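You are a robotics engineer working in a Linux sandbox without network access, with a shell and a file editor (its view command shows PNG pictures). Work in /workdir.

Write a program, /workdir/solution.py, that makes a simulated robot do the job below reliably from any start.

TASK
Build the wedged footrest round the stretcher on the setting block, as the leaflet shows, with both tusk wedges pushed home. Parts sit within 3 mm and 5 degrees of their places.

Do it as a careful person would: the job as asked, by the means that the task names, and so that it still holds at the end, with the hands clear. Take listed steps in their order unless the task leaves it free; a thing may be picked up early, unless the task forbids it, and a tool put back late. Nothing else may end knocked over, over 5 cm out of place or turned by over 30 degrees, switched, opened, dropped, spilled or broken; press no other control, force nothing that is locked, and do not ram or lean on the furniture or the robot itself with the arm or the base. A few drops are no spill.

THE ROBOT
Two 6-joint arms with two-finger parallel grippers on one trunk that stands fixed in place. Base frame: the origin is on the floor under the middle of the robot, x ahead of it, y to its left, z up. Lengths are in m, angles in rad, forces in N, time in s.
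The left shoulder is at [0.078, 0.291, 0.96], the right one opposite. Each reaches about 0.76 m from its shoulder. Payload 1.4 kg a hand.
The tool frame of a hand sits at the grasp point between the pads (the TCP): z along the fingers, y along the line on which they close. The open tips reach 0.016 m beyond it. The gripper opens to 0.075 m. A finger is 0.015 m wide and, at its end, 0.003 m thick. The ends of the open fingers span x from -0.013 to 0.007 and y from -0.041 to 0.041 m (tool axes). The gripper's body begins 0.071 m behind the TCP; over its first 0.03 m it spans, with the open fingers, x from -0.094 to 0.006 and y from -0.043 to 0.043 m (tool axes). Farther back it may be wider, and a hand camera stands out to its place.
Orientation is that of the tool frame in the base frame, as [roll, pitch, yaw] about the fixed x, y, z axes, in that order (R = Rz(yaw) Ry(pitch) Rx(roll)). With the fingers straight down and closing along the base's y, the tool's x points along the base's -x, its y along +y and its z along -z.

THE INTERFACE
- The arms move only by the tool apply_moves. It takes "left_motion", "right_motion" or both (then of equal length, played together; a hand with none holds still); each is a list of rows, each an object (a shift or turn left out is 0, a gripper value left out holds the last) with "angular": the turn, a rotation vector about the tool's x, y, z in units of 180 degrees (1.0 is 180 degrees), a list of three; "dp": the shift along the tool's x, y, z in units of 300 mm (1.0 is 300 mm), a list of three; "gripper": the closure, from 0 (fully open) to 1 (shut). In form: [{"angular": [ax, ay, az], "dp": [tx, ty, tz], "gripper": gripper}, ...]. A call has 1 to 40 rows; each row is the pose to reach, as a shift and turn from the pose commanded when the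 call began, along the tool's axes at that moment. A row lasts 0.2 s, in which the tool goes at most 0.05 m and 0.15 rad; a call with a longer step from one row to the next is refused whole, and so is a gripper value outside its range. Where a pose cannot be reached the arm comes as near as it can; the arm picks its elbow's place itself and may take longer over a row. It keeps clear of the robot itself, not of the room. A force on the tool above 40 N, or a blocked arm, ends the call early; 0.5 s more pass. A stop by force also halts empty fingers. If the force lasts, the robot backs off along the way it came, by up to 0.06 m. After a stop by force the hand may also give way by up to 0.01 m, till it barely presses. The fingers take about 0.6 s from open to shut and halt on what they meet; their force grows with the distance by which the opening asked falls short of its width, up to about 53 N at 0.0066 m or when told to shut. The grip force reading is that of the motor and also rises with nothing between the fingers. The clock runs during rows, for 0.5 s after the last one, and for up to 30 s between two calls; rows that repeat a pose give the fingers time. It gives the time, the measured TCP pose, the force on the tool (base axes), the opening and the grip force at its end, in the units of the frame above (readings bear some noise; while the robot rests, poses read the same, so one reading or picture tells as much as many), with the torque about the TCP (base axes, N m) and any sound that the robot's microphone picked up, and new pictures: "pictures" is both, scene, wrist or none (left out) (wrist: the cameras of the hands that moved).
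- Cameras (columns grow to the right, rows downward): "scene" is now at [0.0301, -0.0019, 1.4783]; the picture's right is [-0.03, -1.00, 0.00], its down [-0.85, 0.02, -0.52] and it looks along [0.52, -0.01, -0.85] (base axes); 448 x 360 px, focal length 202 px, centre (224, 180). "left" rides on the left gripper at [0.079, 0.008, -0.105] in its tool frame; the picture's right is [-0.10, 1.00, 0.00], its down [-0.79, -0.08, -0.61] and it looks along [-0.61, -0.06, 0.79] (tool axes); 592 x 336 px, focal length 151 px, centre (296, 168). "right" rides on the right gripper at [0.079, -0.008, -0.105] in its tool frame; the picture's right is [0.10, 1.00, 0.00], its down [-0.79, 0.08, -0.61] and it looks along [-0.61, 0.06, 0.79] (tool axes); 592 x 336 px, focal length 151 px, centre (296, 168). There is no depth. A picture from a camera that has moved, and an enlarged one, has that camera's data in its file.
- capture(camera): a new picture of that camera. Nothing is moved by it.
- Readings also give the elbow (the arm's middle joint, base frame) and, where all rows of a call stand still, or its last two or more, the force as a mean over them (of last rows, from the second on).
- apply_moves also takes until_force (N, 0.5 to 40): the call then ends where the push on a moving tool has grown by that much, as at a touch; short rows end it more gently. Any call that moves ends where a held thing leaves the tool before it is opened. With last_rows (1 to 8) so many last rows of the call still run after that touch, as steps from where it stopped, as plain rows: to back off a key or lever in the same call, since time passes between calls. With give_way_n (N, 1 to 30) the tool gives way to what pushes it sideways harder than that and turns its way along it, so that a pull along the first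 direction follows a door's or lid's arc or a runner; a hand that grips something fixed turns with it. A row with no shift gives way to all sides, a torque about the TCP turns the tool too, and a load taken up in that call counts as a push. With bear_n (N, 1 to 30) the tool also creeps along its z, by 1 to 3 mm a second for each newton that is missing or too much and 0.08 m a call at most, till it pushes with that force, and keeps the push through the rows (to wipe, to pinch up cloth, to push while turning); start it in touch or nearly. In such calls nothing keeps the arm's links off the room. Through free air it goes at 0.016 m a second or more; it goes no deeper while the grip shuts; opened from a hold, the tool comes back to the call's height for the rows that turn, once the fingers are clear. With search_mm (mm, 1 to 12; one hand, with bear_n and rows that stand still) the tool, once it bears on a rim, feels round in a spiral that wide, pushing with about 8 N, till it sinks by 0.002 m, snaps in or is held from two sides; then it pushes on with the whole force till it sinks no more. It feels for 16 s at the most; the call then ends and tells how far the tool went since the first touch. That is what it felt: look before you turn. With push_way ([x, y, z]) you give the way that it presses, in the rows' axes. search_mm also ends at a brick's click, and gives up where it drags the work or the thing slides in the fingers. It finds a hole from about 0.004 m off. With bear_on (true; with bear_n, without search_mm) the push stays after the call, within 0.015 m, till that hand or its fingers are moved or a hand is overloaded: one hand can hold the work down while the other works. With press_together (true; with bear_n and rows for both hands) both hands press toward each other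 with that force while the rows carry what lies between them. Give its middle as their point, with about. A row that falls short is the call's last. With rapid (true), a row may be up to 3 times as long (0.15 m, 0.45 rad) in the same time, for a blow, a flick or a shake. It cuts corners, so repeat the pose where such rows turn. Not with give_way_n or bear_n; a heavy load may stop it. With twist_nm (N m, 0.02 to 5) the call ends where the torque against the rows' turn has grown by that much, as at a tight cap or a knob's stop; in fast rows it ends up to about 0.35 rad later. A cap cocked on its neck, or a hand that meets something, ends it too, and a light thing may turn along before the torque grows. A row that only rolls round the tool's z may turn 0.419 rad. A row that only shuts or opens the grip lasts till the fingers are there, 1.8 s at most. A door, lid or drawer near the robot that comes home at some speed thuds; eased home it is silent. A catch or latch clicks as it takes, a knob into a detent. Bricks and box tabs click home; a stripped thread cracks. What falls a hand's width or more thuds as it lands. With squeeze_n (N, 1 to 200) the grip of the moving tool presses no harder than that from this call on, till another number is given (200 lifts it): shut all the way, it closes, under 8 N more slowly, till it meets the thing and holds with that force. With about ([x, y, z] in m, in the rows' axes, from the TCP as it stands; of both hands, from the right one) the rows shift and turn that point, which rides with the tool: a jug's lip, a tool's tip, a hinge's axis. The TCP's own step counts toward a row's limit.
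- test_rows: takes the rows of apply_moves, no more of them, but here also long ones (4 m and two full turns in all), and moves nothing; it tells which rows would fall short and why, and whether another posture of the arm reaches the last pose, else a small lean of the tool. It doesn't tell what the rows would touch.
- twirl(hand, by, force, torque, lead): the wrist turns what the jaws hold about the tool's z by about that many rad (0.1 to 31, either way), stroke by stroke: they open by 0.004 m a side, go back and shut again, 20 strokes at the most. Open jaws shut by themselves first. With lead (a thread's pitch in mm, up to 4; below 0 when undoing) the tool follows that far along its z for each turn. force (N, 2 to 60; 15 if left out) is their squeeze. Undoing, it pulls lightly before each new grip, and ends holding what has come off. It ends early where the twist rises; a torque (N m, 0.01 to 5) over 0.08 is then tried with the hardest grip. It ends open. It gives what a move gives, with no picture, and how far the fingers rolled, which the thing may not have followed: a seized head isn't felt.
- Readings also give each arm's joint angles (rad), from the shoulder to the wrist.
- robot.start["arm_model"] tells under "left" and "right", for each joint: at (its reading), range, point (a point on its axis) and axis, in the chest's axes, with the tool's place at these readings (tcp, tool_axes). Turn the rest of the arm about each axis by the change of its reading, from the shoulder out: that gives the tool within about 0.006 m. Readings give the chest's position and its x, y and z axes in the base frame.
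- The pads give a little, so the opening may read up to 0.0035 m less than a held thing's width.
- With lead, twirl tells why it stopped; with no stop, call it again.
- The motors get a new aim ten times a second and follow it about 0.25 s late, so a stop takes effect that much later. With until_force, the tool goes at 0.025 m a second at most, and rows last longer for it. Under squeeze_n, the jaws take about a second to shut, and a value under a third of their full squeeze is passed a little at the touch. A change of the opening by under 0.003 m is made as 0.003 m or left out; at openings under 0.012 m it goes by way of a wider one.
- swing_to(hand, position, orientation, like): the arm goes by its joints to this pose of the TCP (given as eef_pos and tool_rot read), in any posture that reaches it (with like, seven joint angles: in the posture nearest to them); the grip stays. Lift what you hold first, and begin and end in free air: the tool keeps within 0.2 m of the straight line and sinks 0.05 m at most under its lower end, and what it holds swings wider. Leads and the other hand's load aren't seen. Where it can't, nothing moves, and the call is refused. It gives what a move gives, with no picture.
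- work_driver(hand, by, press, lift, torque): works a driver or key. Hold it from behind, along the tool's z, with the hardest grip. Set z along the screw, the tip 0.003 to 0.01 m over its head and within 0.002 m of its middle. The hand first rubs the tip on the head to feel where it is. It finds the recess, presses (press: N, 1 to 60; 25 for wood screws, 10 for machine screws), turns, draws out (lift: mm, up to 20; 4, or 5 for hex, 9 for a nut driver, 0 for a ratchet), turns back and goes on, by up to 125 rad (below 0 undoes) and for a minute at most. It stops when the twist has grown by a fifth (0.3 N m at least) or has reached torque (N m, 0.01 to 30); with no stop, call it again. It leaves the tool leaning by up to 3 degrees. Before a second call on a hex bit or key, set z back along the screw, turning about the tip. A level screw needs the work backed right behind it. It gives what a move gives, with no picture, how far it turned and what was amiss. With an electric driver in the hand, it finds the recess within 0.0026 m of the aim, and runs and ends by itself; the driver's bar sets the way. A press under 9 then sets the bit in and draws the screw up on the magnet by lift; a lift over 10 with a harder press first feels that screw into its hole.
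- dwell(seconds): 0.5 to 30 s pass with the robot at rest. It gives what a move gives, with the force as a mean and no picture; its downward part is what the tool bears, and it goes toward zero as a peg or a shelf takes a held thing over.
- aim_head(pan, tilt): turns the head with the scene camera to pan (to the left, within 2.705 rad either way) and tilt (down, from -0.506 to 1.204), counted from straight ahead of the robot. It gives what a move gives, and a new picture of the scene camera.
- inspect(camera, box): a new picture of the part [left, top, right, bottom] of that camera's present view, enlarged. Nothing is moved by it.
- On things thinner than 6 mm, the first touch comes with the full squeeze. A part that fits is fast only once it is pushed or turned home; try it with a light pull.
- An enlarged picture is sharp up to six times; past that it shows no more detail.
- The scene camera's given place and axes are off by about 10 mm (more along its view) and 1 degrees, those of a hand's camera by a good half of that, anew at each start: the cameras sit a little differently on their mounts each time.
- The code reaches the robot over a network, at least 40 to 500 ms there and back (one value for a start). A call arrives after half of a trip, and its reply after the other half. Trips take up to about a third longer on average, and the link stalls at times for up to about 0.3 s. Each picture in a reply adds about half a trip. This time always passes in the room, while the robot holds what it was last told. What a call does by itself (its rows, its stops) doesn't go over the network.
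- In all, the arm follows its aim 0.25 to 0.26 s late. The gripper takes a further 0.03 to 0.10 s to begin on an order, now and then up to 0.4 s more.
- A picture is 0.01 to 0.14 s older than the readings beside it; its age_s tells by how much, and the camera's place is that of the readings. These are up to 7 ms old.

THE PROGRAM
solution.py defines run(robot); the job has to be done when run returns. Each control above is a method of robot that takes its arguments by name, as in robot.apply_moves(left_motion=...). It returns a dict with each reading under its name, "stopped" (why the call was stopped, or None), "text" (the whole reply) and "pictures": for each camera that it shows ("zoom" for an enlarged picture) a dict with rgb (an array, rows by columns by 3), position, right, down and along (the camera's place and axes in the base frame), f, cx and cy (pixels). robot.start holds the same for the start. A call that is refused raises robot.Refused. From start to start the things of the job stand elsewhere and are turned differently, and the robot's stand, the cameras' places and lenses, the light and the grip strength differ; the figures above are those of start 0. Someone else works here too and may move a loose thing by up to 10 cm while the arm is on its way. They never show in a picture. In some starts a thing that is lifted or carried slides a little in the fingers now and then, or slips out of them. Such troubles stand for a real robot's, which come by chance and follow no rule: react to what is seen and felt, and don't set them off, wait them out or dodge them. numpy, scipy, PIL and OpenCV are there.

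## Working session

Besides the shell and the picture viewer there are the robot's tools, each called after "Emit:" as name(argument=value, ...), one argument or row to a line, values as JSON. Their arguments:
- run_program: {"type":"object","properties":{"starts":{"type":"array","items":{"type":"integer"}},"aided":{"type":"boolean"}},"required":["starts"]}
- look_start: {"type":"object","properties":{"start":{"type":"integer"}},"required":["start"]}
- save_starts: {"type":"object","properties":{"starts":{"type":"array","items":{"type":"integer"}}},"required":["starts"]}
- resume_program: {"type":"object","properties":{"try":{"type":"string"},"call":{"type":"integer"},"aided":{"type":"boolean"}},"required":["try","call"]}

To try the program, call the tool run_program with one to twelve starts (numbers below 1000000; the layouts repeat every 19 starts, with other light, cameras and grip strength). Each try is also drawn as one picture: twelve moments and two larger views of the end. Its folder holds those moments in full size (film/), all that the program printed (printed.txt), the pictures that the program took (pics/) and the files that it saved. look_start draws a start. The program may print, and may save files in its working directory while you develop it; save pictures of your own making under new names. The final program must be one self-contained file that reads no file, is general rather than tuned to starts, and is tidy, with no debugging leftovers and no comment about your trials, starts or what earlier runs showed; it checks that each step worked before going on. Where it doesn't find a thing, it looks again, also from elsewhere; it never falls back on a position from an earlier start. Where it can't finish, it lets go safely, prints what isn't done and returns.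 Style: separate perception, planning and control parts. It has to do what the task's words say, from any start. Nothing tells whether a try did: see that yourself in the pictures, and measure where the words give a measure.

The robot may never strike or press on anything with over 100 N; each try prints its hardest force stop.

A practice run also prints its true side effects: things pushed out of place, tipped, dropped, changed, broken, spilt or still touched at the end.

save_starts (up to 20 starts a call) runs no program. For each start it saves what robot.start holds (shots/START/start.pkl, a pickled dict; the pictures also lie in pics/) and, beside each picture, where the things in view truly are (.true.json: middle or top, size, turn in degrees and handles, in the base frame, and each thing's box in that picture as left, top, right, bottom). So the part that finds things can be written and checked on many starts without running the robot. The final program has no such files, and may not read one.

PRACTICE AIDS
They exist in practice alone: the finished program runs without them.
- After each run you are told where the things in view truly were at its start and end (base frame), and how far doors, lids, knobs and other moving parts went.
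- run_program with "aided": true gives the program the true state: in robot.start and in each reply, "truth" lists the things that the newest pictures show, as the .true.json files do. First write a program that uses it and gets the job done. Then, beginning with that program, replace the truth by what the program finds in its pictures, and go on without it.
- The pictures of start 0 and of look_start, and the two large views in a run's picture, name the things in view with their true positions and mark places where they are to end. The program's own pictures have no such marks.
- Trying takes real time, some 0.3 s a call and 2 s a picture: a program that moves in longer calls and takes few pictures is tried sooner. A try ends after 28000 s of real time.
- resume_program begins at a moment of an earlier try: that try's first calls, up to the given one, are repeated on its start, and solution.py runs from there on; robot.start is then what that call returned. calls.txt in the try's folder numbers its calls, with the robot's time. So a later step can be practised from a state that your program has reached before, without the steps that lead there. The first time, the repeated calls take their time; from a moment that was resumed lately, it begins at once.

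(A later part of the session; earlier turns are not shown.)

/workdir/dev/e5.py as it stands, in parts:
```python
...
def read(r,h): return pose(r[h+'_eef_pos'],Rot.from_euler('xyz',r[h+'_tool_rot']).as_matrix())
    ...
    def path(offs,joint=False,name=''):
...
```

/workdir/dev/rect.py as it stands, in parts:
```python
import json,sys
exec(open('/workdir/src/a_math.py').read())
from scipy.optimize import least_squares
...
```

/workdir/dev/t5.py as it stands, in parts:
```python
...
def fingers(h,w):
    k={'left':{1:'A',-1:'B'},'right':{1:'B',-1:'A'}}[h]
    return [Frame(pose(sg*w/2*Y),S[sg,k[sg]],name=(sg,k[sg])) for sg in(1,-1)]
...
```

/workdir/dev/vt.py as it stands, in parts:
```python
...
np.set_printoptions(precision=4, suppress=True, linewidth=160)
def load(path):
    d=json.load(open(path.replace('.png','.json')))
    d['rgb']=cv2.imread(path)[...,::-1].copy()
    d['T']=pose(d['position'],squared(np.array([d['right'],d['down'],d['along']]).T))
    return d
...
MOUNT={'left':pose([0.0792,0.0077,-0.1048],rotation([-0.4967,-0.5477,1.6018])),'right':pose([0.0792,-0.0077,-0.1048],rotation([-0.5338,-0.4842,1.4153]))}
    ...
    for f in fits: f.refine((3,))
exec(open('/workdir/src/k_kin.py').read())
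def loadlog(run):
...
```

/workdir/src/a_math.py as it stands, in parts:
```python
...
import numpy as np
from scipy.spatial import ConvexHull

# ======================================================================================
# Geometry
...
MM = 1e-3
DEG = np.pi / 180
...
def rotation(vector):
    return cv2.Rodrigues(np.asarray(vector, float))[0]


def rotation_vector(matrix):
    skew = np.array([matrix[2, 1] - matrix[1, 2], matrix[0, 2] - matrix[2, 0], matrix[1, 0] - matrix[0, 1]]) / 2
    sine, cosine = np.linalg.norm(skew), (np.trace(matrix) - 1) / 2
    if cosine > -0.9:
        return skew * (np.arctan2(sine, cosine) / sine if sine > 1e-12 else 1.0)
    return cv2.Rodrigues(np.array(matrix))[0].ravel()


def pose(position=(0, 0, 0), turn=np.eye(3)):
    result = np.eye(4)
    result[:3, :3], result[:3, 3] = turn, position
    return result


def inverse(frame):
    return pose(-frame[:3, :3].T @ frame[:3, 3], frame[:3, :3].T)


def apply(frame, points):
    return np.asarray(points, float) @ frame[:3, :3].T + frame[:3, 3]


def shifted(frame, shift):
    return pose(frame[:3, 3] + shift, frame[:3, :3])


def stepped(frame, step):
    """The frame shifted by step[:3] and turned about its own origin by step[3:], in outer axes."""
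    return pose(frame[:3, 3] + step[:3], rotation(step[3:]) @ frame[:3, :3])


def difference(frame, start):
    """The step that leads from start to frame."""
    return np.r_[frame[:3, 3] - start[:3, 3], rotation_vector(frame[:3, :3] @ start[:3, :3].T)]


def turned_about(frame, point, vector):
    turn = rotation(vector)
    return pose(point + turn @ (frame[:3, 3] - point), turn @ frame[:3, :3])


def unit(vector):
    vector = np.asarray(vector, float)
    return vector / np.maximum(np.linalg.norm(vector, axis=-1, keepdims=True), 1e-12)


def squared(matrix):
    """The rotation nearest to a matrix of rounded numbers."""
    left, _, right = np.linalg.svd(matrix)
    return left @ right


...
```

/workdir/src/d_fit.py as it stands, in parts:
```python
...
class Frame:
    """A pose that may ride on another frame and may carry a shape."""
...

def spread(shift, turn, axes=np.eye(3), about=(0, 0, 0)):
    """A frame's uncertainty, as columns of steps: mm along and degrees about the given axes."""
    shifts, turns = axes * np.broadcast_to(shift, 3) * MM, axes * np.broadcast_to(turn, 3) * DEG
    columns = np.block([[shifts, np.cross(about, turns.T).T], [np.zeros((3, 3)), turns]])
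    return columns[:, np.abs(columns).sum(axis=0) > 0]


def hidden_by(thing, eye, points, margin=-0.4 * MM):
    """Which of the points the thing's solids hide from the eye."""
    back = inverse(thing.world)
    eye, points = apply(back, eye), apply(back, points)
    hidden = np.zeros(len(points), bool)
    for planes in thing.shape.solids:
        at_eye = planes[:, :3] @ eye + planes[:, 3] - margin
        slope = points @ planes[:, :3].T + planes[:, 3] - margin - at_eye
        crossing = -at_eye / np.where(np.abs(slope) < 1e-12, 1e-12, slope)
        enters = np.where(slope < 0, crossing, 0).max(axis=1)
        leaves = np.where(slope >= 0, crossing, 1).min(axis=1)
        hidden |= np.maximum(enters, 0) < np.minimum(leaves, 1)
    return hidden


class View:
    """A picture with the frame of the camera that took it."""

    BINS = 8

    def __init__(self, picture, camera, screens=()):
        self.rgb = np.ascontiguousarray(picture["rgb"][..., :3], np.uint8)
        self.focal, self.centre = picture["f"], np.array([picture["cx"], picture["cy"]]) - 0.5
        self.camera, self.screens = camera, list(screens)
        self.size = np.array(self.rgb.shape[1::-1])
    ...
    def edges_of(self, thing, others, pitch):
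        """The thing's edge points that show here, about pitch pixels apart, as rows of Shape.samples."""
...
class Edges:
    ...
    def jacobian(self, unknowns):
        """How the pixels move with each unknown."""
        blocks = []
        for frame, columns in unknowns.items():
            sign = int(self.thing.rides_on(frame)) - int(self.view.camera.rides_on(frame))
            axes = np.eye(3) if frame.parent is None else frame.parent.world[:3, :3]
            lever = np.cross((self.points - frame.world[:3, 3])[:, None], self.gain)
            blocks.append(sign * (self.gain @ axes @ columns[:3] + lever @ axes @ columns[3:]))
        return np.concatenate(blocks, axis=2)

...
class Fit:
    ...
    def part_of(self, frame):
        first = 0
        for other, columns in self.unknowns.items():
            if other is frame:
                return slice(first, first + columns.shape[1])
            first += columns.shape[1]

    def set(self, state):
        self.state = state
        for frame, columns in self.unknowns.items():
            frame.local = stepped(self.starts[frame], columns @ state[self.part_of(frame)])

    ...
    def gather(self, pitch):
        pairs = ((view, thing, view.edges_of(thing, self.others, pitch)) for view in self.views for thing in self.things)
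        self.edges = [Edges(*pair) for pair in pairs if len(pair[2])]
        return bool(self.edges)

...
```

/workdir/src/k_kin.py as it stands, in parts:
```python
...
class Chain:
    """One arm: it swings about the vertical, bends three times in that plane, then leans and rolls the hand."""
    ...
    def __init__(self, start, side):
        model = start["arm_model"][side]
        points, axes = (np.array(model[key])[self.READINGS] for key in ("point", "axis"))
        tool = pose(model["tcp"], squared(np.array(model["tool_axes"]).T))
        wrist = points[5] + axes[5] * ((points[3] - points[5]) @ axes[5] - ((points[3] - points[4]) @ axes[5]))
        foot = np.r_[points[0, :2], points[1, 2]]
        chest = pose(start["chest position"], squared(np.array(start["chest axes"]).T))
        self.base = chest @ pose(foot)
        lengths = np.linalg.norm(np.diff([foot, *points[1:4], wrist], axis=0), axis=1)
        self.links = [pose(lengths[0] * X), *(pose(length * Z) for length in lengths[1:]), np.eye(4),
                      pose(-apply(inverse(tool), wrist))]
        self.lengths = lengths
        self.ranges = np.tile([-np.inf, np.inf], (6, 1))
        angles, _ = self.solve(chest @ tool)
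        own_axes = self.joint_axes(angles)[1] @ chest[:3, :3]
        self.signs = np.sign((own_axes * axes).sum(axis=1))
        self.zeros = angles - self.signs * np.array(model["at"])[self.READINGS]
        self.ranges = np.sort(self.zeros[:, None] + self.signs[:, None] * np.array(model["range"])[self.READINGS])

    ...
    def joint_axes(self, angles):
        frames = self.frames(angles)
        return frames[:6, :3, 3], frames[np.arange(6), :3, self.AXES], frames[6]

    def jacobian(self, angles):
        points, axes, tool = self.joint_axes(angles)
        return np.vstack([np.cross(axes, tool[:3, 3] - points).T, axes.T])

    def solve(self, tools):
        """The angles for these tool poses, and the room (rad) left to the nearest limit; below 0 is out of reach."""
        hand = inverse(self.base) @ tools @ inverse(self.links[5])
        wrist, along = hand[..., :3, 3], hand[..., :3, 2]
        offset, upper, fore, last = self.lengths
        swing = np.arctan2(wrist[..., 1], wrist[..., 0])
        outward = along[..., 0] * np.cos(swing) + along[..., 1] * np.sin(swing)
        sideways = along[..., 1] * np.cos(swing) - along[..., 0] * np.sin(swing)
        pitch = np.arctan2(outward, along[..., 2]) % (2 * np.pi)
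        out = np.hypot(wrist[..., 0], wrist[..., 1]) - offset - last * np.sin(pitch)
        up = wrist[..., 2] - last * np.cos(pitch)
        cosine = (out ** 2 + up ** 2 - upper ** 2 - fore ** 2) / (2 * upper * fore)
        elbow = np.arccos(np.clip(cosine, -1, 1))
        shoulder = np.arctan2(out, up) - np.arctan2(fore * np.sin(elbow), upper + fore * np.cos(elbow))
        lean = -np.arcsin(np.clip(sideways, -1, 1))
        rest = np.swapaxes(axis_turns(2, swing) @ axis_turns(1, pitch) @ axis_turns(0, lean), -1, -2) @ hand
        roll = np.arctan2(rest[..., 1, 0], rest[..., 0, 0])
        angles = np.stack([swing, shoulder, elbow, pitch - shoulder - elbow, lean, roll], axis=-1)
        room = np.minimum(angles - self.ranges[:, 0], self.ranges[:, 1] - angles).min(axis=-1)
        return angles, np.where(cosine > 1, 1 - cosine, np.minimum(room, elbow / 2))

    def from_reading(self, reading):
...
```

```bash
cd /workdir; python3 - <<'E'
import pickle
L=pickle.load(open('runs/005_start0/log.pkl','rb'))
seen=set()
for l in L:
    t=l['r'].get('text','')
    for line in t.split('\n'):
        k=line.split(':')[0]
        if k not in l['r'] and line[:40] not in seen and not line.startswith('truth'):
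            seen.add(line[:40]); print(l['n'],l['r'].get('stopped'),'|',line[:330])
print([k for k in L[-3]['r']])
E
cat > src/b_shape.py <<'E'


# ======================================================================================
# Perception: the shapes of things
# ======================================================================================

CREASE, OUTLINE_ONLY, RIM = 0, 1, 2


class Shape:
    """Points along a thing's edges with the two faces that meet there, and convex solids that fill it.

    Measures are given in mm and kept in m.
    """

    SPACING = 0.7 * MM

    def __init__(self, grain=8):
        self.samples = np.zeros((0, 13))
        self.solids = []
        self.skin = np.zeros((0, 3))
        self.grain = grain * MM

    def add_edge(self, start, end, normal, other_normal, kind=CREASE):
        start, end = np.asarray(start, float) * MM, np.asarray(end, float) * MM
        count = max(1, round(np.linalg.norm(end - start) / self.SPACING))
        points = start + np.outer((np.arange(count) + 0.5) / count, end - start)
        common = np.r_[unit(end - start), unit(normal), unit(other_normal), kind]
        self.samples = np.vstack([self.samples, np.hstack([points, np.tile(common, (count, 1))])])

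    def add_solid(self, corners):
        corners = np.asarray(corners, float) * MM
        hull = ConvexHull(corners)
        self.solids.append(np.unique(hull.equations.round(7), axis=0))
        points = [corners[hull.vertices]]
        for triangle in corners[hull.simplices]:
            count = int(2 * np.ptp(triangle, axis=0).max() / self.grain) + 1
            shares = np.array([(a, b, count - a - b) for a in range(count + 1) for b in range(count + 1 - a)])
            points.append(shares @ triangle / count)
        points = np.vstack(points)
        spaced = np.unique(np.round(points / self.grain), axis=0, return_index=True)[1]
        self.skin = np.vstack([self.skin, points[np.union1d(spaced, np.arange(len(hull.vertices)))]])
        self.low, self.high = self.skin.min(axis=0), self.skin.max(axis=0)
        return self

    def add_box(self, xs, ys, zs):
        return self.add_solid(list(itertools.product(xs, ys, zs)))

    def add_plate(self, outline, axes, half, hole=False, faces=(1, -1)):
        """The edges of a counter-clockwise outline in axes[0] and axes[1], drawn out along axes[2]."""
        first, second, across = axes
        points = np.array(outline) @ [first, second]
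        ends = np.roll(points, -1, axis=0)
        walls = unit(np.cross(ends - points, np.cross(first, second))) * (-1 if hole else 1)
        for index, (start, end, wall) in enumerate(zip(points, ends, walls)):
            for side in faces:
                lift = side * half * across
                self.add_edge(start + lift, end + lift, side * across, wall, RIM if hole else CREASE)
            before = walls[index - 1]
            if not hole and before @ wall < 0.9 and before @ (end - start) < 0:
                self.add_edge(start - half * across, start + half * across, before, wall)

    def add_convex(self, corners, smooth=0.9):
        """A convex piece; where its faces meet at a flat angle the edge shows only as an outline."""
        corners = np.asarray(corners, float)
        hull = ConvexHull(corners)
        for face, (triangle, neighbours) in enumerate(zip(hull.simplices, hull.neighbors)):
            for corner, neighbour in enumerate(neighbours):
                normal, other = hull.equations[face, :3], hull.equations[neighbour, :3]
                if neighbour > face and normal @ other < 0.99999:
                    start, end = corners[np.delete(triangle, corner)]
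                    self.add_edge(start, end, normal, other, OUTLINE_ONLY if normal @ other > smooth else CREASE)
        return self.add_solid(corners)

    def box_corners(self):
        return np.array(list(itertools.product(*zip(self.low, self.high))))


def circle(centre, radius, count=24):
    angles = np.arange(count) * 2 * np.pi / count
    return np.array(centre) + radius * np.c_[np.cos(angles), np.sin(angles)]


def rectangle(xs, ys):
    return [(min(xs), min(ys)), (max(xs), min(ys)), (max(xs), max(ys)), (min(xs), max(ys))]


def mirrored(half):
    """A whole outline from its right half, given from the bottom upward."""
    return half + [(-u, v) for u, v in reversed(half) if u != 0]
E
cat > src/c_hand.py <<'E'


def finger_shape(side):
    """A finger in the tool's axes, its pad at y = 0; its outline serves to find how the camera sits."""
    shape, flip = Shape(grain=6), np.array([1, side, 1])
    shape.add_edge(flip * (6.8, 2.0, 11), flip * (7.45, 5.6, -11), X, X)
    shape.add_edge(flip * (8.1, 6.2, -16), flip * (8.5, 18.65, -46), X, X)
    shape.add_edge(flip * (-8.0, -0.15, 14), flip * (-38, 1.05, -20), -side * Y, -side * Y)
    shape.add_edge(flip * (5.8, 0, 15.2), flip * (-4.5, 0, 15.7), -side * Y, -side * Y)
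    waist = [(7.4, 1, -14), (7.4, 5.8, -14), (-33, 1, -14), (-33, 5.8, -14)]
    shape.add_solid(flip * np.array([(6, 0.2, 16), (-5.5, 0.2, 16), (6, 2, 16), (-5.5, 2, 16), *waist]))
    shape.grain = 10 * MM
    shape.add_solid(flip * np.array([*waist, (8.5, 3, -54), (8.5, 22, -54), (-72, 3, -54), (-72, 22, -54)]))
    return shape.add_box((-94, 9), (0, side * 25), (-54, -71))


FINGERS = {side: finger_shape(side) for side in (1, -1)}
PALM = Shape(grain=14).add_box((-94, 8), (-48, 48), (-101, -60)).add_box((-74, -14), (-30, 30), (-101, -200))
CAMERA = Shape(grain=12).add_box((-14, 14), (-14, 14), (-24, 3))
UPPER_ARM = Shape(grain=30).add_box((-42, 42), (-42, 42), (-20, 300))
FOREARM = Shape(grain=25).add_box((-45, 45), (-35, 35), (0, 280))
WRIST = Shape(grain=20).add_box((-50, 50), (-38, 38), (-30, 108))
TRUNK = Shape(grain=100).add_box((-100, 70), (-240, 240), (700, 1550))
CAMERA_MOUNTS = {"left": pose((0.0792, 0.0077, -0.1048), rotation((-0.4967, -0.5477, 1.6018))),
                 "right": pose((0.0792, -0.0077, -0.1048), rotation((-0.5338, -0.4842, 1.4153)))}
E
python3 - <<'E'
s=open('/workdir/src/d_fit.py').read()
s=s.replace('''    eye, points = apply(back, eye), apply(back, points)
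    hidden = np.zeros(len(points), bool)
    for planes''','''    eye, points = apply(back, eye), apply(back, points)
    hidden = np.zeros(len(points), bool)
    low, high = np.minimum(points.min(axis=0), eye), np.maximum(points.max(axis=0), eye)
    if np.any((low > thing.shape.high + 2 * MM) | (high < thing.shape.low - 2 * MM)):
        return hidden
    for planes''')
s=s.replace('''            axes = np.eye(3) if frame.parent''','''            if not sign:
                blocks.append(np.zeros((len(self.points), 2, columns.shape[1])))
                continue
            axes = np.eye(3) if frame.parent''')
s=s.replace('''        pairs = ((view, thing, view.edges_of(thing, self.others, pitch)) for view in self.views for thing in self.things)
''','''        pairs = ((view, thing, view.edges_of(thing, self.others, pitch))
                 for view in self.views for thing in self.things)
''')
open('/workdir/src/d_fit.py','w').write(s)
E
```

```text
['stopped', 'text', 'clock', 'left_eef_pos', 'left_tool_rot', 'left_wrist_force', 'left_mean force', 'left_wrist_torque', 'left_grip_width', 'left_grasp_force', 'left_joint angles', 'left_elbow', 'right_eef_pos', 'right_tool_rot', 'right_wrist_force', 'right_mean force', 'right_wrist_torque', 'right_grip_width', 'right_grasp_force', 'right_joint angles', 'right_elbow', "left joints allow a turn about the tool's z of", 'chest position', 'chest axes', 'head pan, tilt', 'stops so far', 'truth', 'pictures']
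```

```bash
cd /workdir; python3 - <<'E'
import pickle
seen=set()
for R in('004','005'):
  L=pickle.load(open(f'runs/{R}_start0/log.pkl','rb'))
  for l in L:
    t=l['r'].get('text','')
    for line in t.split('\n'):
        k=line.split(':')[0]
        if not(k.startswith(('left_','right_','chest','clock','head','truth'))) and line[:22] not in seen:
            seen.add(line[:22]); print(l['n'],l['r'].get('stopped'),'|',line[:400])
E
```

```text
1 None | right joints allow a turn about the tool's z of: [2.269, -2.094]
2 None | left joints allow a turn about the tool's z of: [2.443, -1.745]
4 None | taken
5 None | 3.00 times; it has an f, cx and cy of its own
12 None | 2.20 times; it has an f, cx and cy of its own
14 None | 5.00 times; it has an f, cx and cy of its own
17 None | right hand out of reach, approached as far as the arm can: row 2 (row 2: the arm would meet the other arm; short by 0.011 m and 0.07 rad)
36 None | 6.00 times; it has an f, cx and cy of its own
46 None | left hand out of reach, approached as far as the arm can: row 6 (row 6: the arm would meet the other arm; short by 0.0 m and 0.052 rad)
5 None | 2.00 times; it has an f, cx and cy of its own
105 stopped in row 5 (left hand): the force on the tool passed its limit at 41 N (the readings are from after the stop); the commanded pose is now the measured one | stops so far: 1, the hardest at 41 N
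105 stopped in row 5 (left hand): the force on the tool passed its limit at 41 N (the readings are from after the stop); the commanded pose is now the measured one | stopped in row 5 (left hand): the force on the tool passed its limit at 41 N (the readings are from after the stop); the commanded pose is now the measured one
106 stopped in row 7 (left hand): the force on the tool passed its limit at 48 N (the readings are from after the stop); the commanded pose is now the measured one | stops so far: 2, the hardest at 48 N
106 stopped in row 7 (left hand): the force on the tool passed its limit at 48 N (the readings are from after the stop); the commanded pose is now the measured one | stopped in row 7 (left hand): the force on the tool passed its limit at 48 N (the readings are from after the stop); the commanded pose is now the measured one
107 stopped in row 7 (left hand): the force on the tool passed its limit at 44 N (the readings are from after the stop); the commanded pose is now the measured one | stops so far: 3, the hardest at 48 N
```

```bash
cd /workdir; python3 - <<'E'
s=open('src/k_kin.py').read()
s=s[:s.index("    def solve(self, tools)")]+'''    def room(self, angles):
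        """How far (rad) the angles are from the nearest limit or from a straight elbow."""
        limits = np.minimum(angles - self.ranges[:, 0], self.ranges[:, 1] - angles).min(axis=-1)
        return np.minimum(limits, angles[..., 2] / 2)

    def solve(self, tools):
        """The angles for these tool poses, and their room; below 0 is out of reach."""
'''+s[s.index("        hand = inverse(self.base) @ tools"):]
s=s.replace('''        room = np.minimum(angles - self.ranges[:, 0], self.ranges[:, 1] - angles).min(axis=-1)
        return angles, np.where(cosine > 1, 1 - cosine, np.minimum(room, elbow / 2))
''','''        return angles, np.where(cosine > 1, 1 - cosine, self.room(angles))
''')
s=s.replace('''        frames = self.frames(angles)
        return frames[:6, :3, 3], frames[np.arange(6), :3, self.AXES], frames[6]
''','''        frames = self.frames(angles)
        axes = np.stack([frames[..., joint, :3, axis] for joint, axis in enumerate(self.AXES)], axis=-2)
        return frames[..., :6, :3, 3], axes, frames[..., 6, :, :]
''')
s=s.replace('''        angles, _ = self.solve(chest @ tool)
''','''        self.start_tool = chest @ tool
        angles, _ = self.solve(self.start_tool)
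''')
s=s.replace("wrist = points[5] + axes[5] * ((points[3] - points[5]) @ axes[5] - ((points[3] - points[4]) @ axes[5]))","wrist = points[5] + axes[5] * ((points[4] - points[5]) @ axes[5])")
open('src/k_kin.py','w').write(s)
s=open('src/a_math.py').read()
s=s.replace("from scipy.spatial import ConvexHull\n","from scipy.spatial import ConvexHull\nfrom scipy.spatial.transform import Rotation\n")
s=s.replace('''    return np.asarray(points, float) @ frame[:3, :3].T + frame[:3, 3]
''','''    """The points as seen from outside the frame, or from outside each of an array of frames."""
    if frame.ndim == 2:
        return np.asarray(points, float) @ frame[:3, :3].T + frame[:3, 3]
    return points @ np.swapaxes(frame[..., :3, :3], -1, -2) + frame[..., None, :3, 3]
''')
s=s.replace('''def unit(vector):''','''def between(start, end, count):
    """Poses on the straight way from start to end, the start left out."""
    step = difference(end, start)
    return [stepped(start, step * share) for share in np.arange(1, count + 1) / count]


def upright(position, yaw):
    return pose(position, rotation(yaw * Z))


def unit(vector):''')
open('src/a_math.py','w').write(s)
E
cat > src/l_arm.py <<'E'


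# ======================================================================================
# Control: the soft arms
# ======================================================================================

FULL_OPENING = 75 * MM
POINTING_DOWN = np.diag([-1.0, 1.0, -1.0])


def hand_turn(yaw, tilt):
    """Fingers down and closing across the yaw; a positive tilt lowers the camera's side of the hand."""
    return rotation(yaw * Z) @ rotation(-tilt * Y) @ POINTING_DOWN


class Trouble(Exception):
    """A step did not go as planned."""


class Arm:
    """An arm's readings, its command, and where its hand truly is.

    The readings are off in a way that the pictures reveal bit by bit. The state that describes it holds
    six joint offsets, a shift and a lean of the arm's foot, and a shift and a turn of the tool.
    """

    STATE_MEAN = np.r_[np.zeros(6), 7 * MM, 0, -2 * MM, np.zeros(8)]
    STATE_SPREAD = np.r_[np.array([1.0, 1.2, 1.2, 2.0, 1.6, 3.5]) * DEG, np.array([9, 8, 4]) * MM,
                         np.array([0.3, 0.5]) * DEG, np.array([1.5, 1.0, 2.0]) * MM, np.full(3, 0.4 * DEG)]
    SAG = np.array([0, 1.1, 0.5, 3.3, 7.5, 0]) * DEG
    STIFFNESS = np.array([80, 80, 80, 14, 12, 12])
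    HAND_MIDDLE = np.array([-0.035, 0, -0.09, 1])

    def __init__(self, start, side):
        self.side, self.sign = side, 1 if side == "left" else -1
        self.chain = Chain(start, side)
        self.state, self.covariance = self.STATE_MEAN.copy(), np.diag(self.STATE_SPREAD ** 2)
        self.given_mount = inverse(self.chain.start_tool) @ camera_pose(start["pictures"][side])
        self.hand = Frame(np.eye(4), PALM)
        self.camera = Frame(self.given_mount, CAMERA, self.hand)
        self.fingers = {sign: Frame(np.eye(4), shape, self.hand) for sign, shape in FINGERS.items()}
        self.links = [Frame(np.eye(4), shape) for shape in (UPPER_ARM, FOREARM, WRIST)]
        self.rest, self.rest_place, self.lag = np.zeros(6), np.zeros(3), np.zeros(6)
        self.held = None
        self.read(start)
        self.command, self.anchored = self.reading, False

    def read(self, reply):
        turn = Rotation.from_euler("xyz", reply[self.side + "_tool_rot"]).as_matrix()
        self.opening = reply[self.side + "_grip_width"]
        self.force = np.array(reply[self.side + "_wrist_force"])
        self.sense(pose(reply[self.side + "_eef_pos"], turn))

    def sense(self, reading):
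        self.reading, self.angles = reading, self.chain.solve(reading)[0]
        frames = self.frames(self.angles)
        if np.linalg.norm(frames[6, :3, 3] - self.rest_place) > 0.08:
            self.rest = np.zeros(6)
        self.hand.local = stepped(frames[6], self.rest)
        for link, frame in zip(self.links, frames[1:]):
            link.local = frame
        for sign, finger in self.fingers.items():
            finger.local = pose(sign * self.opening / 2 * Y)

    def grip_parts(self):
        return [self.hand, *self.fingers.values()]

    def all_parts(self):
        return [*self.grip_parts(), self.camera, *self.links]

    def sag(self, angles):
        points, axes, tool = self.chain.joint_axes(angles)
        return -self.SAG * np.cross(axes, (tool @ self.HAND_MIDDLE)[..., None, :3] - points)[..., 2]

    def errors(self, state):
        """What the state does to the arm's foot and to its tool."""
        foot = turned_about(np.eye(4), self.chain.base[:3, 3], np.r_[state[9:11], 0])
        return shifted(foot, state[6:9]), stepped(np.eye(4), state[11:])

    def frames(self, angles, state=None):
        """Where the joints and the tool truly are when the angles are read so."""
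        state = self.state if state is None else state
        foot, tool = self.errors(state)
        frames = foot @ self.chain.frames(angles + state[:6] + self.sag(angles))
        frames[..., 6, :, :] = frames[..., 6, :, :] @ tool
        return frames

    def angles_for(self, tools):
        """The angles to be read when the tool truly is at these poses, and their room."""
        foot, tool = self.errors(self.state)
        true_angles, room = self.chain.solve(inverse(foot) @ tools @ inverse(tool))
        angles = true_angles - self.state[:6]
        for _ in range(2):
            angles = true_angles - self.state[:6] - self.sag(angles)
        return angles, np.minimum(self.chain.room(angles), np.where(room < 0, room, 1))

    def expect(self, slack):
        """Put the hand where the state says; returns its spread and how that ties in with the state."""
        self.hand.local, self.rest = self.frames(self.angles)[6], np.zeros(6)
        gain = np.array([difference(self.frames(self.angles, self.state + 1e-4 * way)[6], self.hand.local)
                         for way in np.eye(len(self.state))]).T / 1e-4
        play = slack * spread(0.7, 0.16, about=-0.08 * self.hand.local[:3, 2])
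        columns = np.linalg.cholesky(gain @ self.covariance @ gain.T + play @ play.T)
        return columns, np.linalg.solve(columns, gain @ self.covariance).T

    def learn(self, fit, ties):
        """Take over what a fit found out about the hand's place."""
        part, seen = fit.part_of(self.hand), self.hand.local
        if ties is not None:
            self.state = self.state + ties @ fit.state[part]
            self.covariance = self.covariance - ties @ (np.eye(6) - fit.covariance[part, part]) @ ties.T
            self.covariance += np.diag((0.015 * self.STATE_SPREAD) ** 2)
        self.rest, self.rest_place = difference(seen, self.frames(self.angles)[6]), seen[:3, 3]

    def aim(self, tool, force=None):
        """The command that brings the tool truly to this pose, pushing there with the force."""
        angles, room = self.angles_for(stepped(tool, -self.rest))
        if room < 0:
            raise Trouble(f"the {self.side} arm does not reach that far")
        if force is not None:
            angles = angles + self.chain.jacobian(angles)[:3].T @ force / self.STIFFNESS
        return self.within_reach(stepped(self.chain.tool(angles), self.lag))

    def within_reach(self, command):
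        angles = self.chain.solve(command)[0]
        low, high = self.chain.ranges.T
        return self.chain.tool(np.clip(angles, np.maximum(low + 0.02, [-9, -9, 0.1, -9, -9, -9]), high - 0.02))

    def trailing(self):
        return difference(self.command, self.reading)


class Rig:
    """The link to the robot. Poses handed to it are true ones unless they are called commands."""

    ROWS = 40

    def __init__(self, robot):
        self.robot = robot
        self.arms = [Arm(robot.start, side) for side in ("left", "right")]

    def other(self, arm):
        return self.arms[arm is self.arms[0]]

    def call(self, name, **arguments):
        try:
            reply = getattr(self.robot, name)(**arguments)
        except self.robot.Refused as refusal:
            raise Trouble(f"{name} was refused: {refusal}") from refusal
        if "left_eef_pos" in reply:
            for arm in self.arms:
                arm.read(reply)
        return reply

    def anchor(self, arm):
        """Make the command known exactly, by giving it once as a whole pose."""
        arm.command = arm.within_reach(arm.command)
        like = np.zeros(7)
        like[Chain.READINGS] = (arm.chain.solve(arm.command)[0] - arm.chain.zeros) * arm.chain.signs
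        self.call("swing_to", hand=arm.side, position=arm.command[:3, 3].tolist(), like=like.tolist(),
                  orientation=Rotation.from_matrix(arm.command[:3, :3]).as_euler("xyz").tolist())
        arm.anchored = True

    def play(self, commands, opening=None, **options):
        """Run the arms through their lists of commands, one to a row."""
        count = max(map(len, commands.values()))
        for first in range(0, count, self.ROWS):
            motions = {}
            for arm, way in commands.items():
                way = (list(way) + [way[-1]] * count)[first:min(first + self.ROWS, count)]
                steps = inverse(arm.command) @ np.array(way)
                motions[arm.side + "_motion"] = [
                    {"dp": (step[:3, 3] / 0.3).tolist(), "angular": (rotation_vector(step[:3, :3]) / np.pi).tolist(),
                     **({} if opening is None else {"gripper": float(np.clip(1 - opening / FULL_OPENING, 0, 1))})}
                    for step in steps]
            reply = self.call("apply_moves", **motions, **options)
            short = "out of reach" in reply["text"]
            for arm, way in commands.items():
                arm.command = way[min(first + self.ROWS, len(way)) - 1]
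                if reply["stopped"] or short:
                    arm.command, arm.anchored = arm.reading, False
            if reply["stopped"] or short:
                raise Trouble(reply["stopped"] or "the arm fell short of its aim")

    def set_opening(self, arms, opening):
        self.play({arm: [arm.command] * 2 for arm in arms}, opening)

    def glide(self, commands, stride, rests=1, opening=None):
        """Straight to the commands, by stride (m) a row at most."""
        steps = [difference(command, arm.command) for arm, command in commands.items()]
        count = int(max(max(np.linalg.norm(step[:3]) / stride, np.linalg.norm(step[3:]) / min(0.12, 6 * stride))
                        for step in steps)) + 1
        self.play({arm: between(arm.command, command, count) + [command] * rests
                   for arm, command in commands.items()}, opening)

    def move(self, tools, stride=8 * MM, free=True):
        """Straight to the tool poses. In free air, how far the arm trails is noted for the next move."""
        self.glide({arm: arm.aim(tool) for arm, tool in tools.items()}, stride)
        for arm in tools:
            if free:
                limit = np.r_[np.full(3, 12 * MM), np.full(3, 2.5 * DEG)]
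                arm.lag = np.clip(arm.lag + 0.7 * (arm.trailing() - arm.lag), -limit, limit)

    def travel(self, routes, opening=None):
        """Through lists of joint angles, starting and ending gently."""
        commands = {}
        for arm, route in routes.items():
            if not arm.anchored:
                self.anchor(arm)
            corners = [arm.chain.solve(arm.command)[0], *route]
            fine = np.vstack([np.linspace(start, end, 30) for start, end in zip(corners, corners[1:])])
            tools = arm.chain.tool(fine)
            steps = np.array([difference(end, start) for start, end in zip(tools, tools[1:])])
            pace = np.maximum(np.linalg.norm(steps[:, :3], axis=1) / 0.044, np.linalg.norm(steps[:, 3:], axis=1) / 0.135)
            rows = np.r_[0, np.cumsum(pace + 1e-6)] * (1.0 if arm.held is None else 1.4)
            count = int(rows[-1]) + 3
            speeds = np.minimum(np.minimum(np.arange(count), np.arange(count)[::-1]) + 1, 3)
            marks = np.cumsum(speeds) / speeds.sum() * rows[-1]
            commands[arm] = list(arm.chain.tool(np.array([np.interp(marks, rows, joint) for joint in fine.T]).T))
            arm.lag = np.zeros(6)
        self.play(commands, opening)
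E
cat > src/c_parts.py <<'E'


TABLE = 0.74


class Kind:
    """A sort of part: its shape, and how the fingers take it.

    The fingers close along the axis across, on the given width, at one of the offsets along the part,
    and reach so deep below its top. It looks the same after turning by 1 / turns of a full turn.
    """

    def __init__(self, name, shape, across, width, depth, offsets=(0,), turns=2, gap=7, may_roll=False):
        self.name, self.shape, self.across, self.turns, self.may_roll = name, shape, across, turns, may_roll
        self.along = np.cross(across, Z)
        self.width, self.depth, self.offsets, self.gap = width * MM, depth * MM, np.array(offsets) * MM, gap * MM
        self.half = shape.high


def leg_shape():
    shape = Shape()
    radius = (38 ** 2 + 26 ** 2) / (2 * 26)
    arch = [(radius * np.sin(angle), -34 - radius + radius * np.cos(angle))
            for angle in np.linspace(0, np.arcsin(38 / radius), 9)]
    notch = [(60.5, 60), (59, 58.5), (59, 44), (46, 44), (46, 58.5), (44.5, 60)]
    shape.add_plate(mirrored(arch + [(68, -60), (68, 60)] + notch), (Y, Z, X), 10)
    shape.add_plate(rectangle((-21, 21), (-11, 9)), (Y, Z, X), 10, hole=True)
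    for side in (1, -1):
        shape.add_plate(circle((0, side * 35), 5.8), (X, Y, Z), 60, hole=True, faces=(1,))
        for ys, zs in (((38.5, 68), (-60, 44)), ((59.5, 68), (44, 60)), ((21.5, 39), (-40, 44))):
            shape.add_box((-10, 10), side * np.array(ys), zs)
    return shape.add_box((-10, 10), (-45.5, 45.5), (9.5, 60)).add_box((-10, 10), (-39, 39), (-33, -11.5))


def stretcher_shape():
    shape = Shape()
    tenon = [(90, -28), (90, -20), (134, -20), (142, -19), (142, 19), (134, 20), (90, 20), (90, 28)]
    shape.add_plate(mirrored(tenon), (X, Y, Z), 9)
    for side in (1, -1):
        shape.add_plate(rectangle((side * 108, side * 123), (-7, 7)), (X, Y, Z), 9, hole=True, faces=(1,))
    shape.add_box((-90, 90), (-28, 28), (-9, 9)).add_box((-142, 142), (-19.5, 19.5), (-9, 9))
    return shape


def rail_shape():
    shape = Shape()
    notch = [(87.5, -16), (89, -14.5), (89, 0), (111, 0), (111, -14.5), (112.5, -16)]
    shape.add_plate(mirrored(notch + [(130, -16), (130, 16)]), (X, Z, Y), 6)
    for xs, zs in (((-130, 130), (0, 16)), ((-88, 88), (-16, 0)), ((112, 130), (-16, 0)), ((-130, -112), (-16, 0))):
        shape.add_box(xs, (-6, 6), zs)
    return shape


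def board_shape(length, width, holes=()):
    shape = Shape()
    shape.add_plate(rectangle((-length / 2, length / 2), (-width / 2, width / 2)), (X, Y, Z), 9)
    for hole in holes:
        shape.add_plate(circle((hole, 0), 5.8), (X, Y, Z), 9, hole=True)
    return shape.add_box((-length / 2, length / 2), (-width / 2, width / 2), (-9, 9))


def wedge_shape():
    """Its straight face, which belongs against the leg, looks along -x."""
    return Shape(grain=5).add_convex([(x, y, z) for x, z in ((-8, 32), (8, 32), (-8, -32), (1, -32)) for y in (-6, 6)])


def peg_shape():
    rings = ((3.8, -20), (5, -18.8), (5, 18.8), (3.8, 20))
    return Shape(grain=5).add_convex([(x, y, z) for radius, z in rings for x, y in circle((0, 0), radius, 16)], 0.6)


STRETCHER = Kind("stretcher", stretcher_shape(), Y, 56, 12)
LEG = Kind("leg", leg_shape(), X, 20, 30, (0, -12, 12, -24, 24))
RAIL = Kind("rail", rail_shape(), Y, 12, 22, (0, -20, 20, -40, 40, -60, 60), may_roll=True)
TREAD = Kind("tread", board_shape(280, 58, (-100, 100)), Y, 58, 15, (0, -15, 15, -30, 30, -45, 45, -60, 60),
             gap=5, may_roll=True)
HOLDER = Kind("peg holder", board_shape(270, 48), Y, 48, 14, (0, -22, 22, -44, 44))
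WEDGE = Kind("wedge", wedge_shape(), Y, 12, 15, (0, -3, 3, -5, 5), turns=1, gap=6)
PEG = Kind("peg", peg_shape(), Y, 10, 14, turns=24, gap=6)
BLOCK = Shape().add_box((-46, 46), (-36, 36), (-59, -4))

PEGS_IN_HOLDER = [pose((x * MM, 0, 17 * MM)) for x in (-66, -22, 22, 66)]
WEDGES_IN_HOLDER = [[upright((x * MM + 2.8 * MM * np.cos(yaw), 0, 28 * MM), yaw) for yaw in (0, np.pi)]
                    for x in (-111.5, 111.5)]


def place_of(kind, end=0, side=0):
    """Where a part belongs, in the stretcher's axes: at which end, and to which side."""
    along, across, up = {LEG: (100, 0, 1), WEDGE: (118, 0, 4), RAIL: (0, 52.5, 45),
                         PEG: (100, 35, 59), TREAD: (0, 35, 70)}[kind]
    return upright(np.array([end * along, side * across, up]) * MM, np.pi if end < 0 else 0)
E
python3 - <<'E'
s=open('/workdir/src/d_fit.py').read()
s=s.replace('''class View:
''','''def camera_pose(picture):
    return pose(picture["position"], squared(np.array([picture["right"], picture["down"], picture["along"]]).T))


class View:
''')
s=s.replace('''def spread(shift''','''class Part(Frame):
    def __init__(self, kind, local, parent=None):
        super().__init__(local, kind.shape, parent, kind.name)
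        self.kind = kind


def spread(shift''')
open('/workdir/src/d_fit.py','w').write(s)
s=open('/workdir/src/c_hand.py').read()
s=s[:s.index('CAMERA_MOUNTS')]
open('/workdir/src/c_hand.py','w').write(s)
E
cat > dev/lib.py <<'E'
import json,sys,glob,pickle,time,os
for _f in open('/workdir/dev/order.txt').read().split():
    if os.path.exists(f'/workdir/src/{_f}.py'): exec(compile(open(f'/workdir/src/{_f}.py').read(),_f,'exec'))
np.set_printoptions(precision=4, suppress=True, linewidth=160)
_v=open('/workdir/dev/vt.py').read()
exec(_v[_v.index('def load(path)'):].replace("exec(open('/workdir/src/k_kin.py').read())",''))
exec(open('/workdir/dev/aid.py').read())
E
cat > dev/aid.py <<'E'


KINDS={'leg board':LEG,'tenoned stretcher':STRETCHER,'notched rail':RAIL,'tread board':TREAD,'peg holder':HOLDER,'tusk wedge':WEDGE,'walnut peg':PEG}
def truth_parts(truth):
    return [Part(KINDS[t['name']],upright(t['centre'],t['yaw']*DEG)) for t in truth if t['name'] in KINDS]
E
echo "a_math b_shape c_parts c_hand d_fit e_survey k_kin l_arm m_eyes p_plan s_job" > dev/order.txt
cd dev; cat > t14.py <<'E'
exec(open('lib.py').read())
for s in(0,1,2,3,7):
    st=pickle.load(open(f'../shots/{s}/start.pkl','rb'))
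    for h in MOUNT:
        a=Arm(st,h); print(s,h,difference(a.given_mount,MOUNT[h])*1e3,st['pictures'][h]['f'])
T=pose([0.5,-0.1,0.9],hand_turn(1,0.5)); a.state+=a.STATE_SPREAD; q,r=a.angles_for(T); print(r,difference(a.frames(q)[6],T)*1e3)
print([(n,len(s.skin)) for n,s in dict(f=FINGERS[1],p=PALM,c=CAMERA,u=UPPER_ARM,fo=FOREARM,w=WRIST,leg=LEG.shape,t=TREAD.shape,r=RAIL.shape).items()])
E
time python3 t14.py
```

```text
0 left [ 0.048   0.3053  0.2742  0.0088 -0.2897  0.0779] 150.7
0 right [ 0.4705  1.0296  0.3147 -0.1135 -0.5901  0.1035] 150.7
1 left [ 0.0372  0.1403 -0.1191  1.6695  1.9929  0.5953] 150.7
1 right [-0.405  -0.6914 -0.3229  1.4583  2.3006  0.5953] 150.7
2 left [-0.5921 -0.2357  0.0297  0.0558 -0.4667 -0.1801] 150.7
2 right [-1.1757  0.1045  0.1657 -0.3481 -0.1831 -0.0853] 150.7
3 left [ 0.3248  0.0994 -0.1549  0.1814 -1.9631  0.1805] 150.7
3 right [ 1.1387 -0.2035  0.0918  0.0395 -1.7505  0.3193] 150.7
7 left [-0.0618  0.1707  0.0599  0.9712 -0.0003  0.3491] 150.7
7 right [ 0.912   0.5062 -0.0045  1.0976  0.0068  0.8468] 150.7
0.6077167561153611 [-0.0003 -0.0001 -0.0003 -0.0004  0.0016  0.0001]
[('f', 245), ('p', 328), ('c', 26), ('u', 98), ('fo', 150), ('w', 153), ('leg', 910), ('t', 754), ('r', 504)]
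real	0m0.486s
user	0m0.557s
sys	0m0.069s
```

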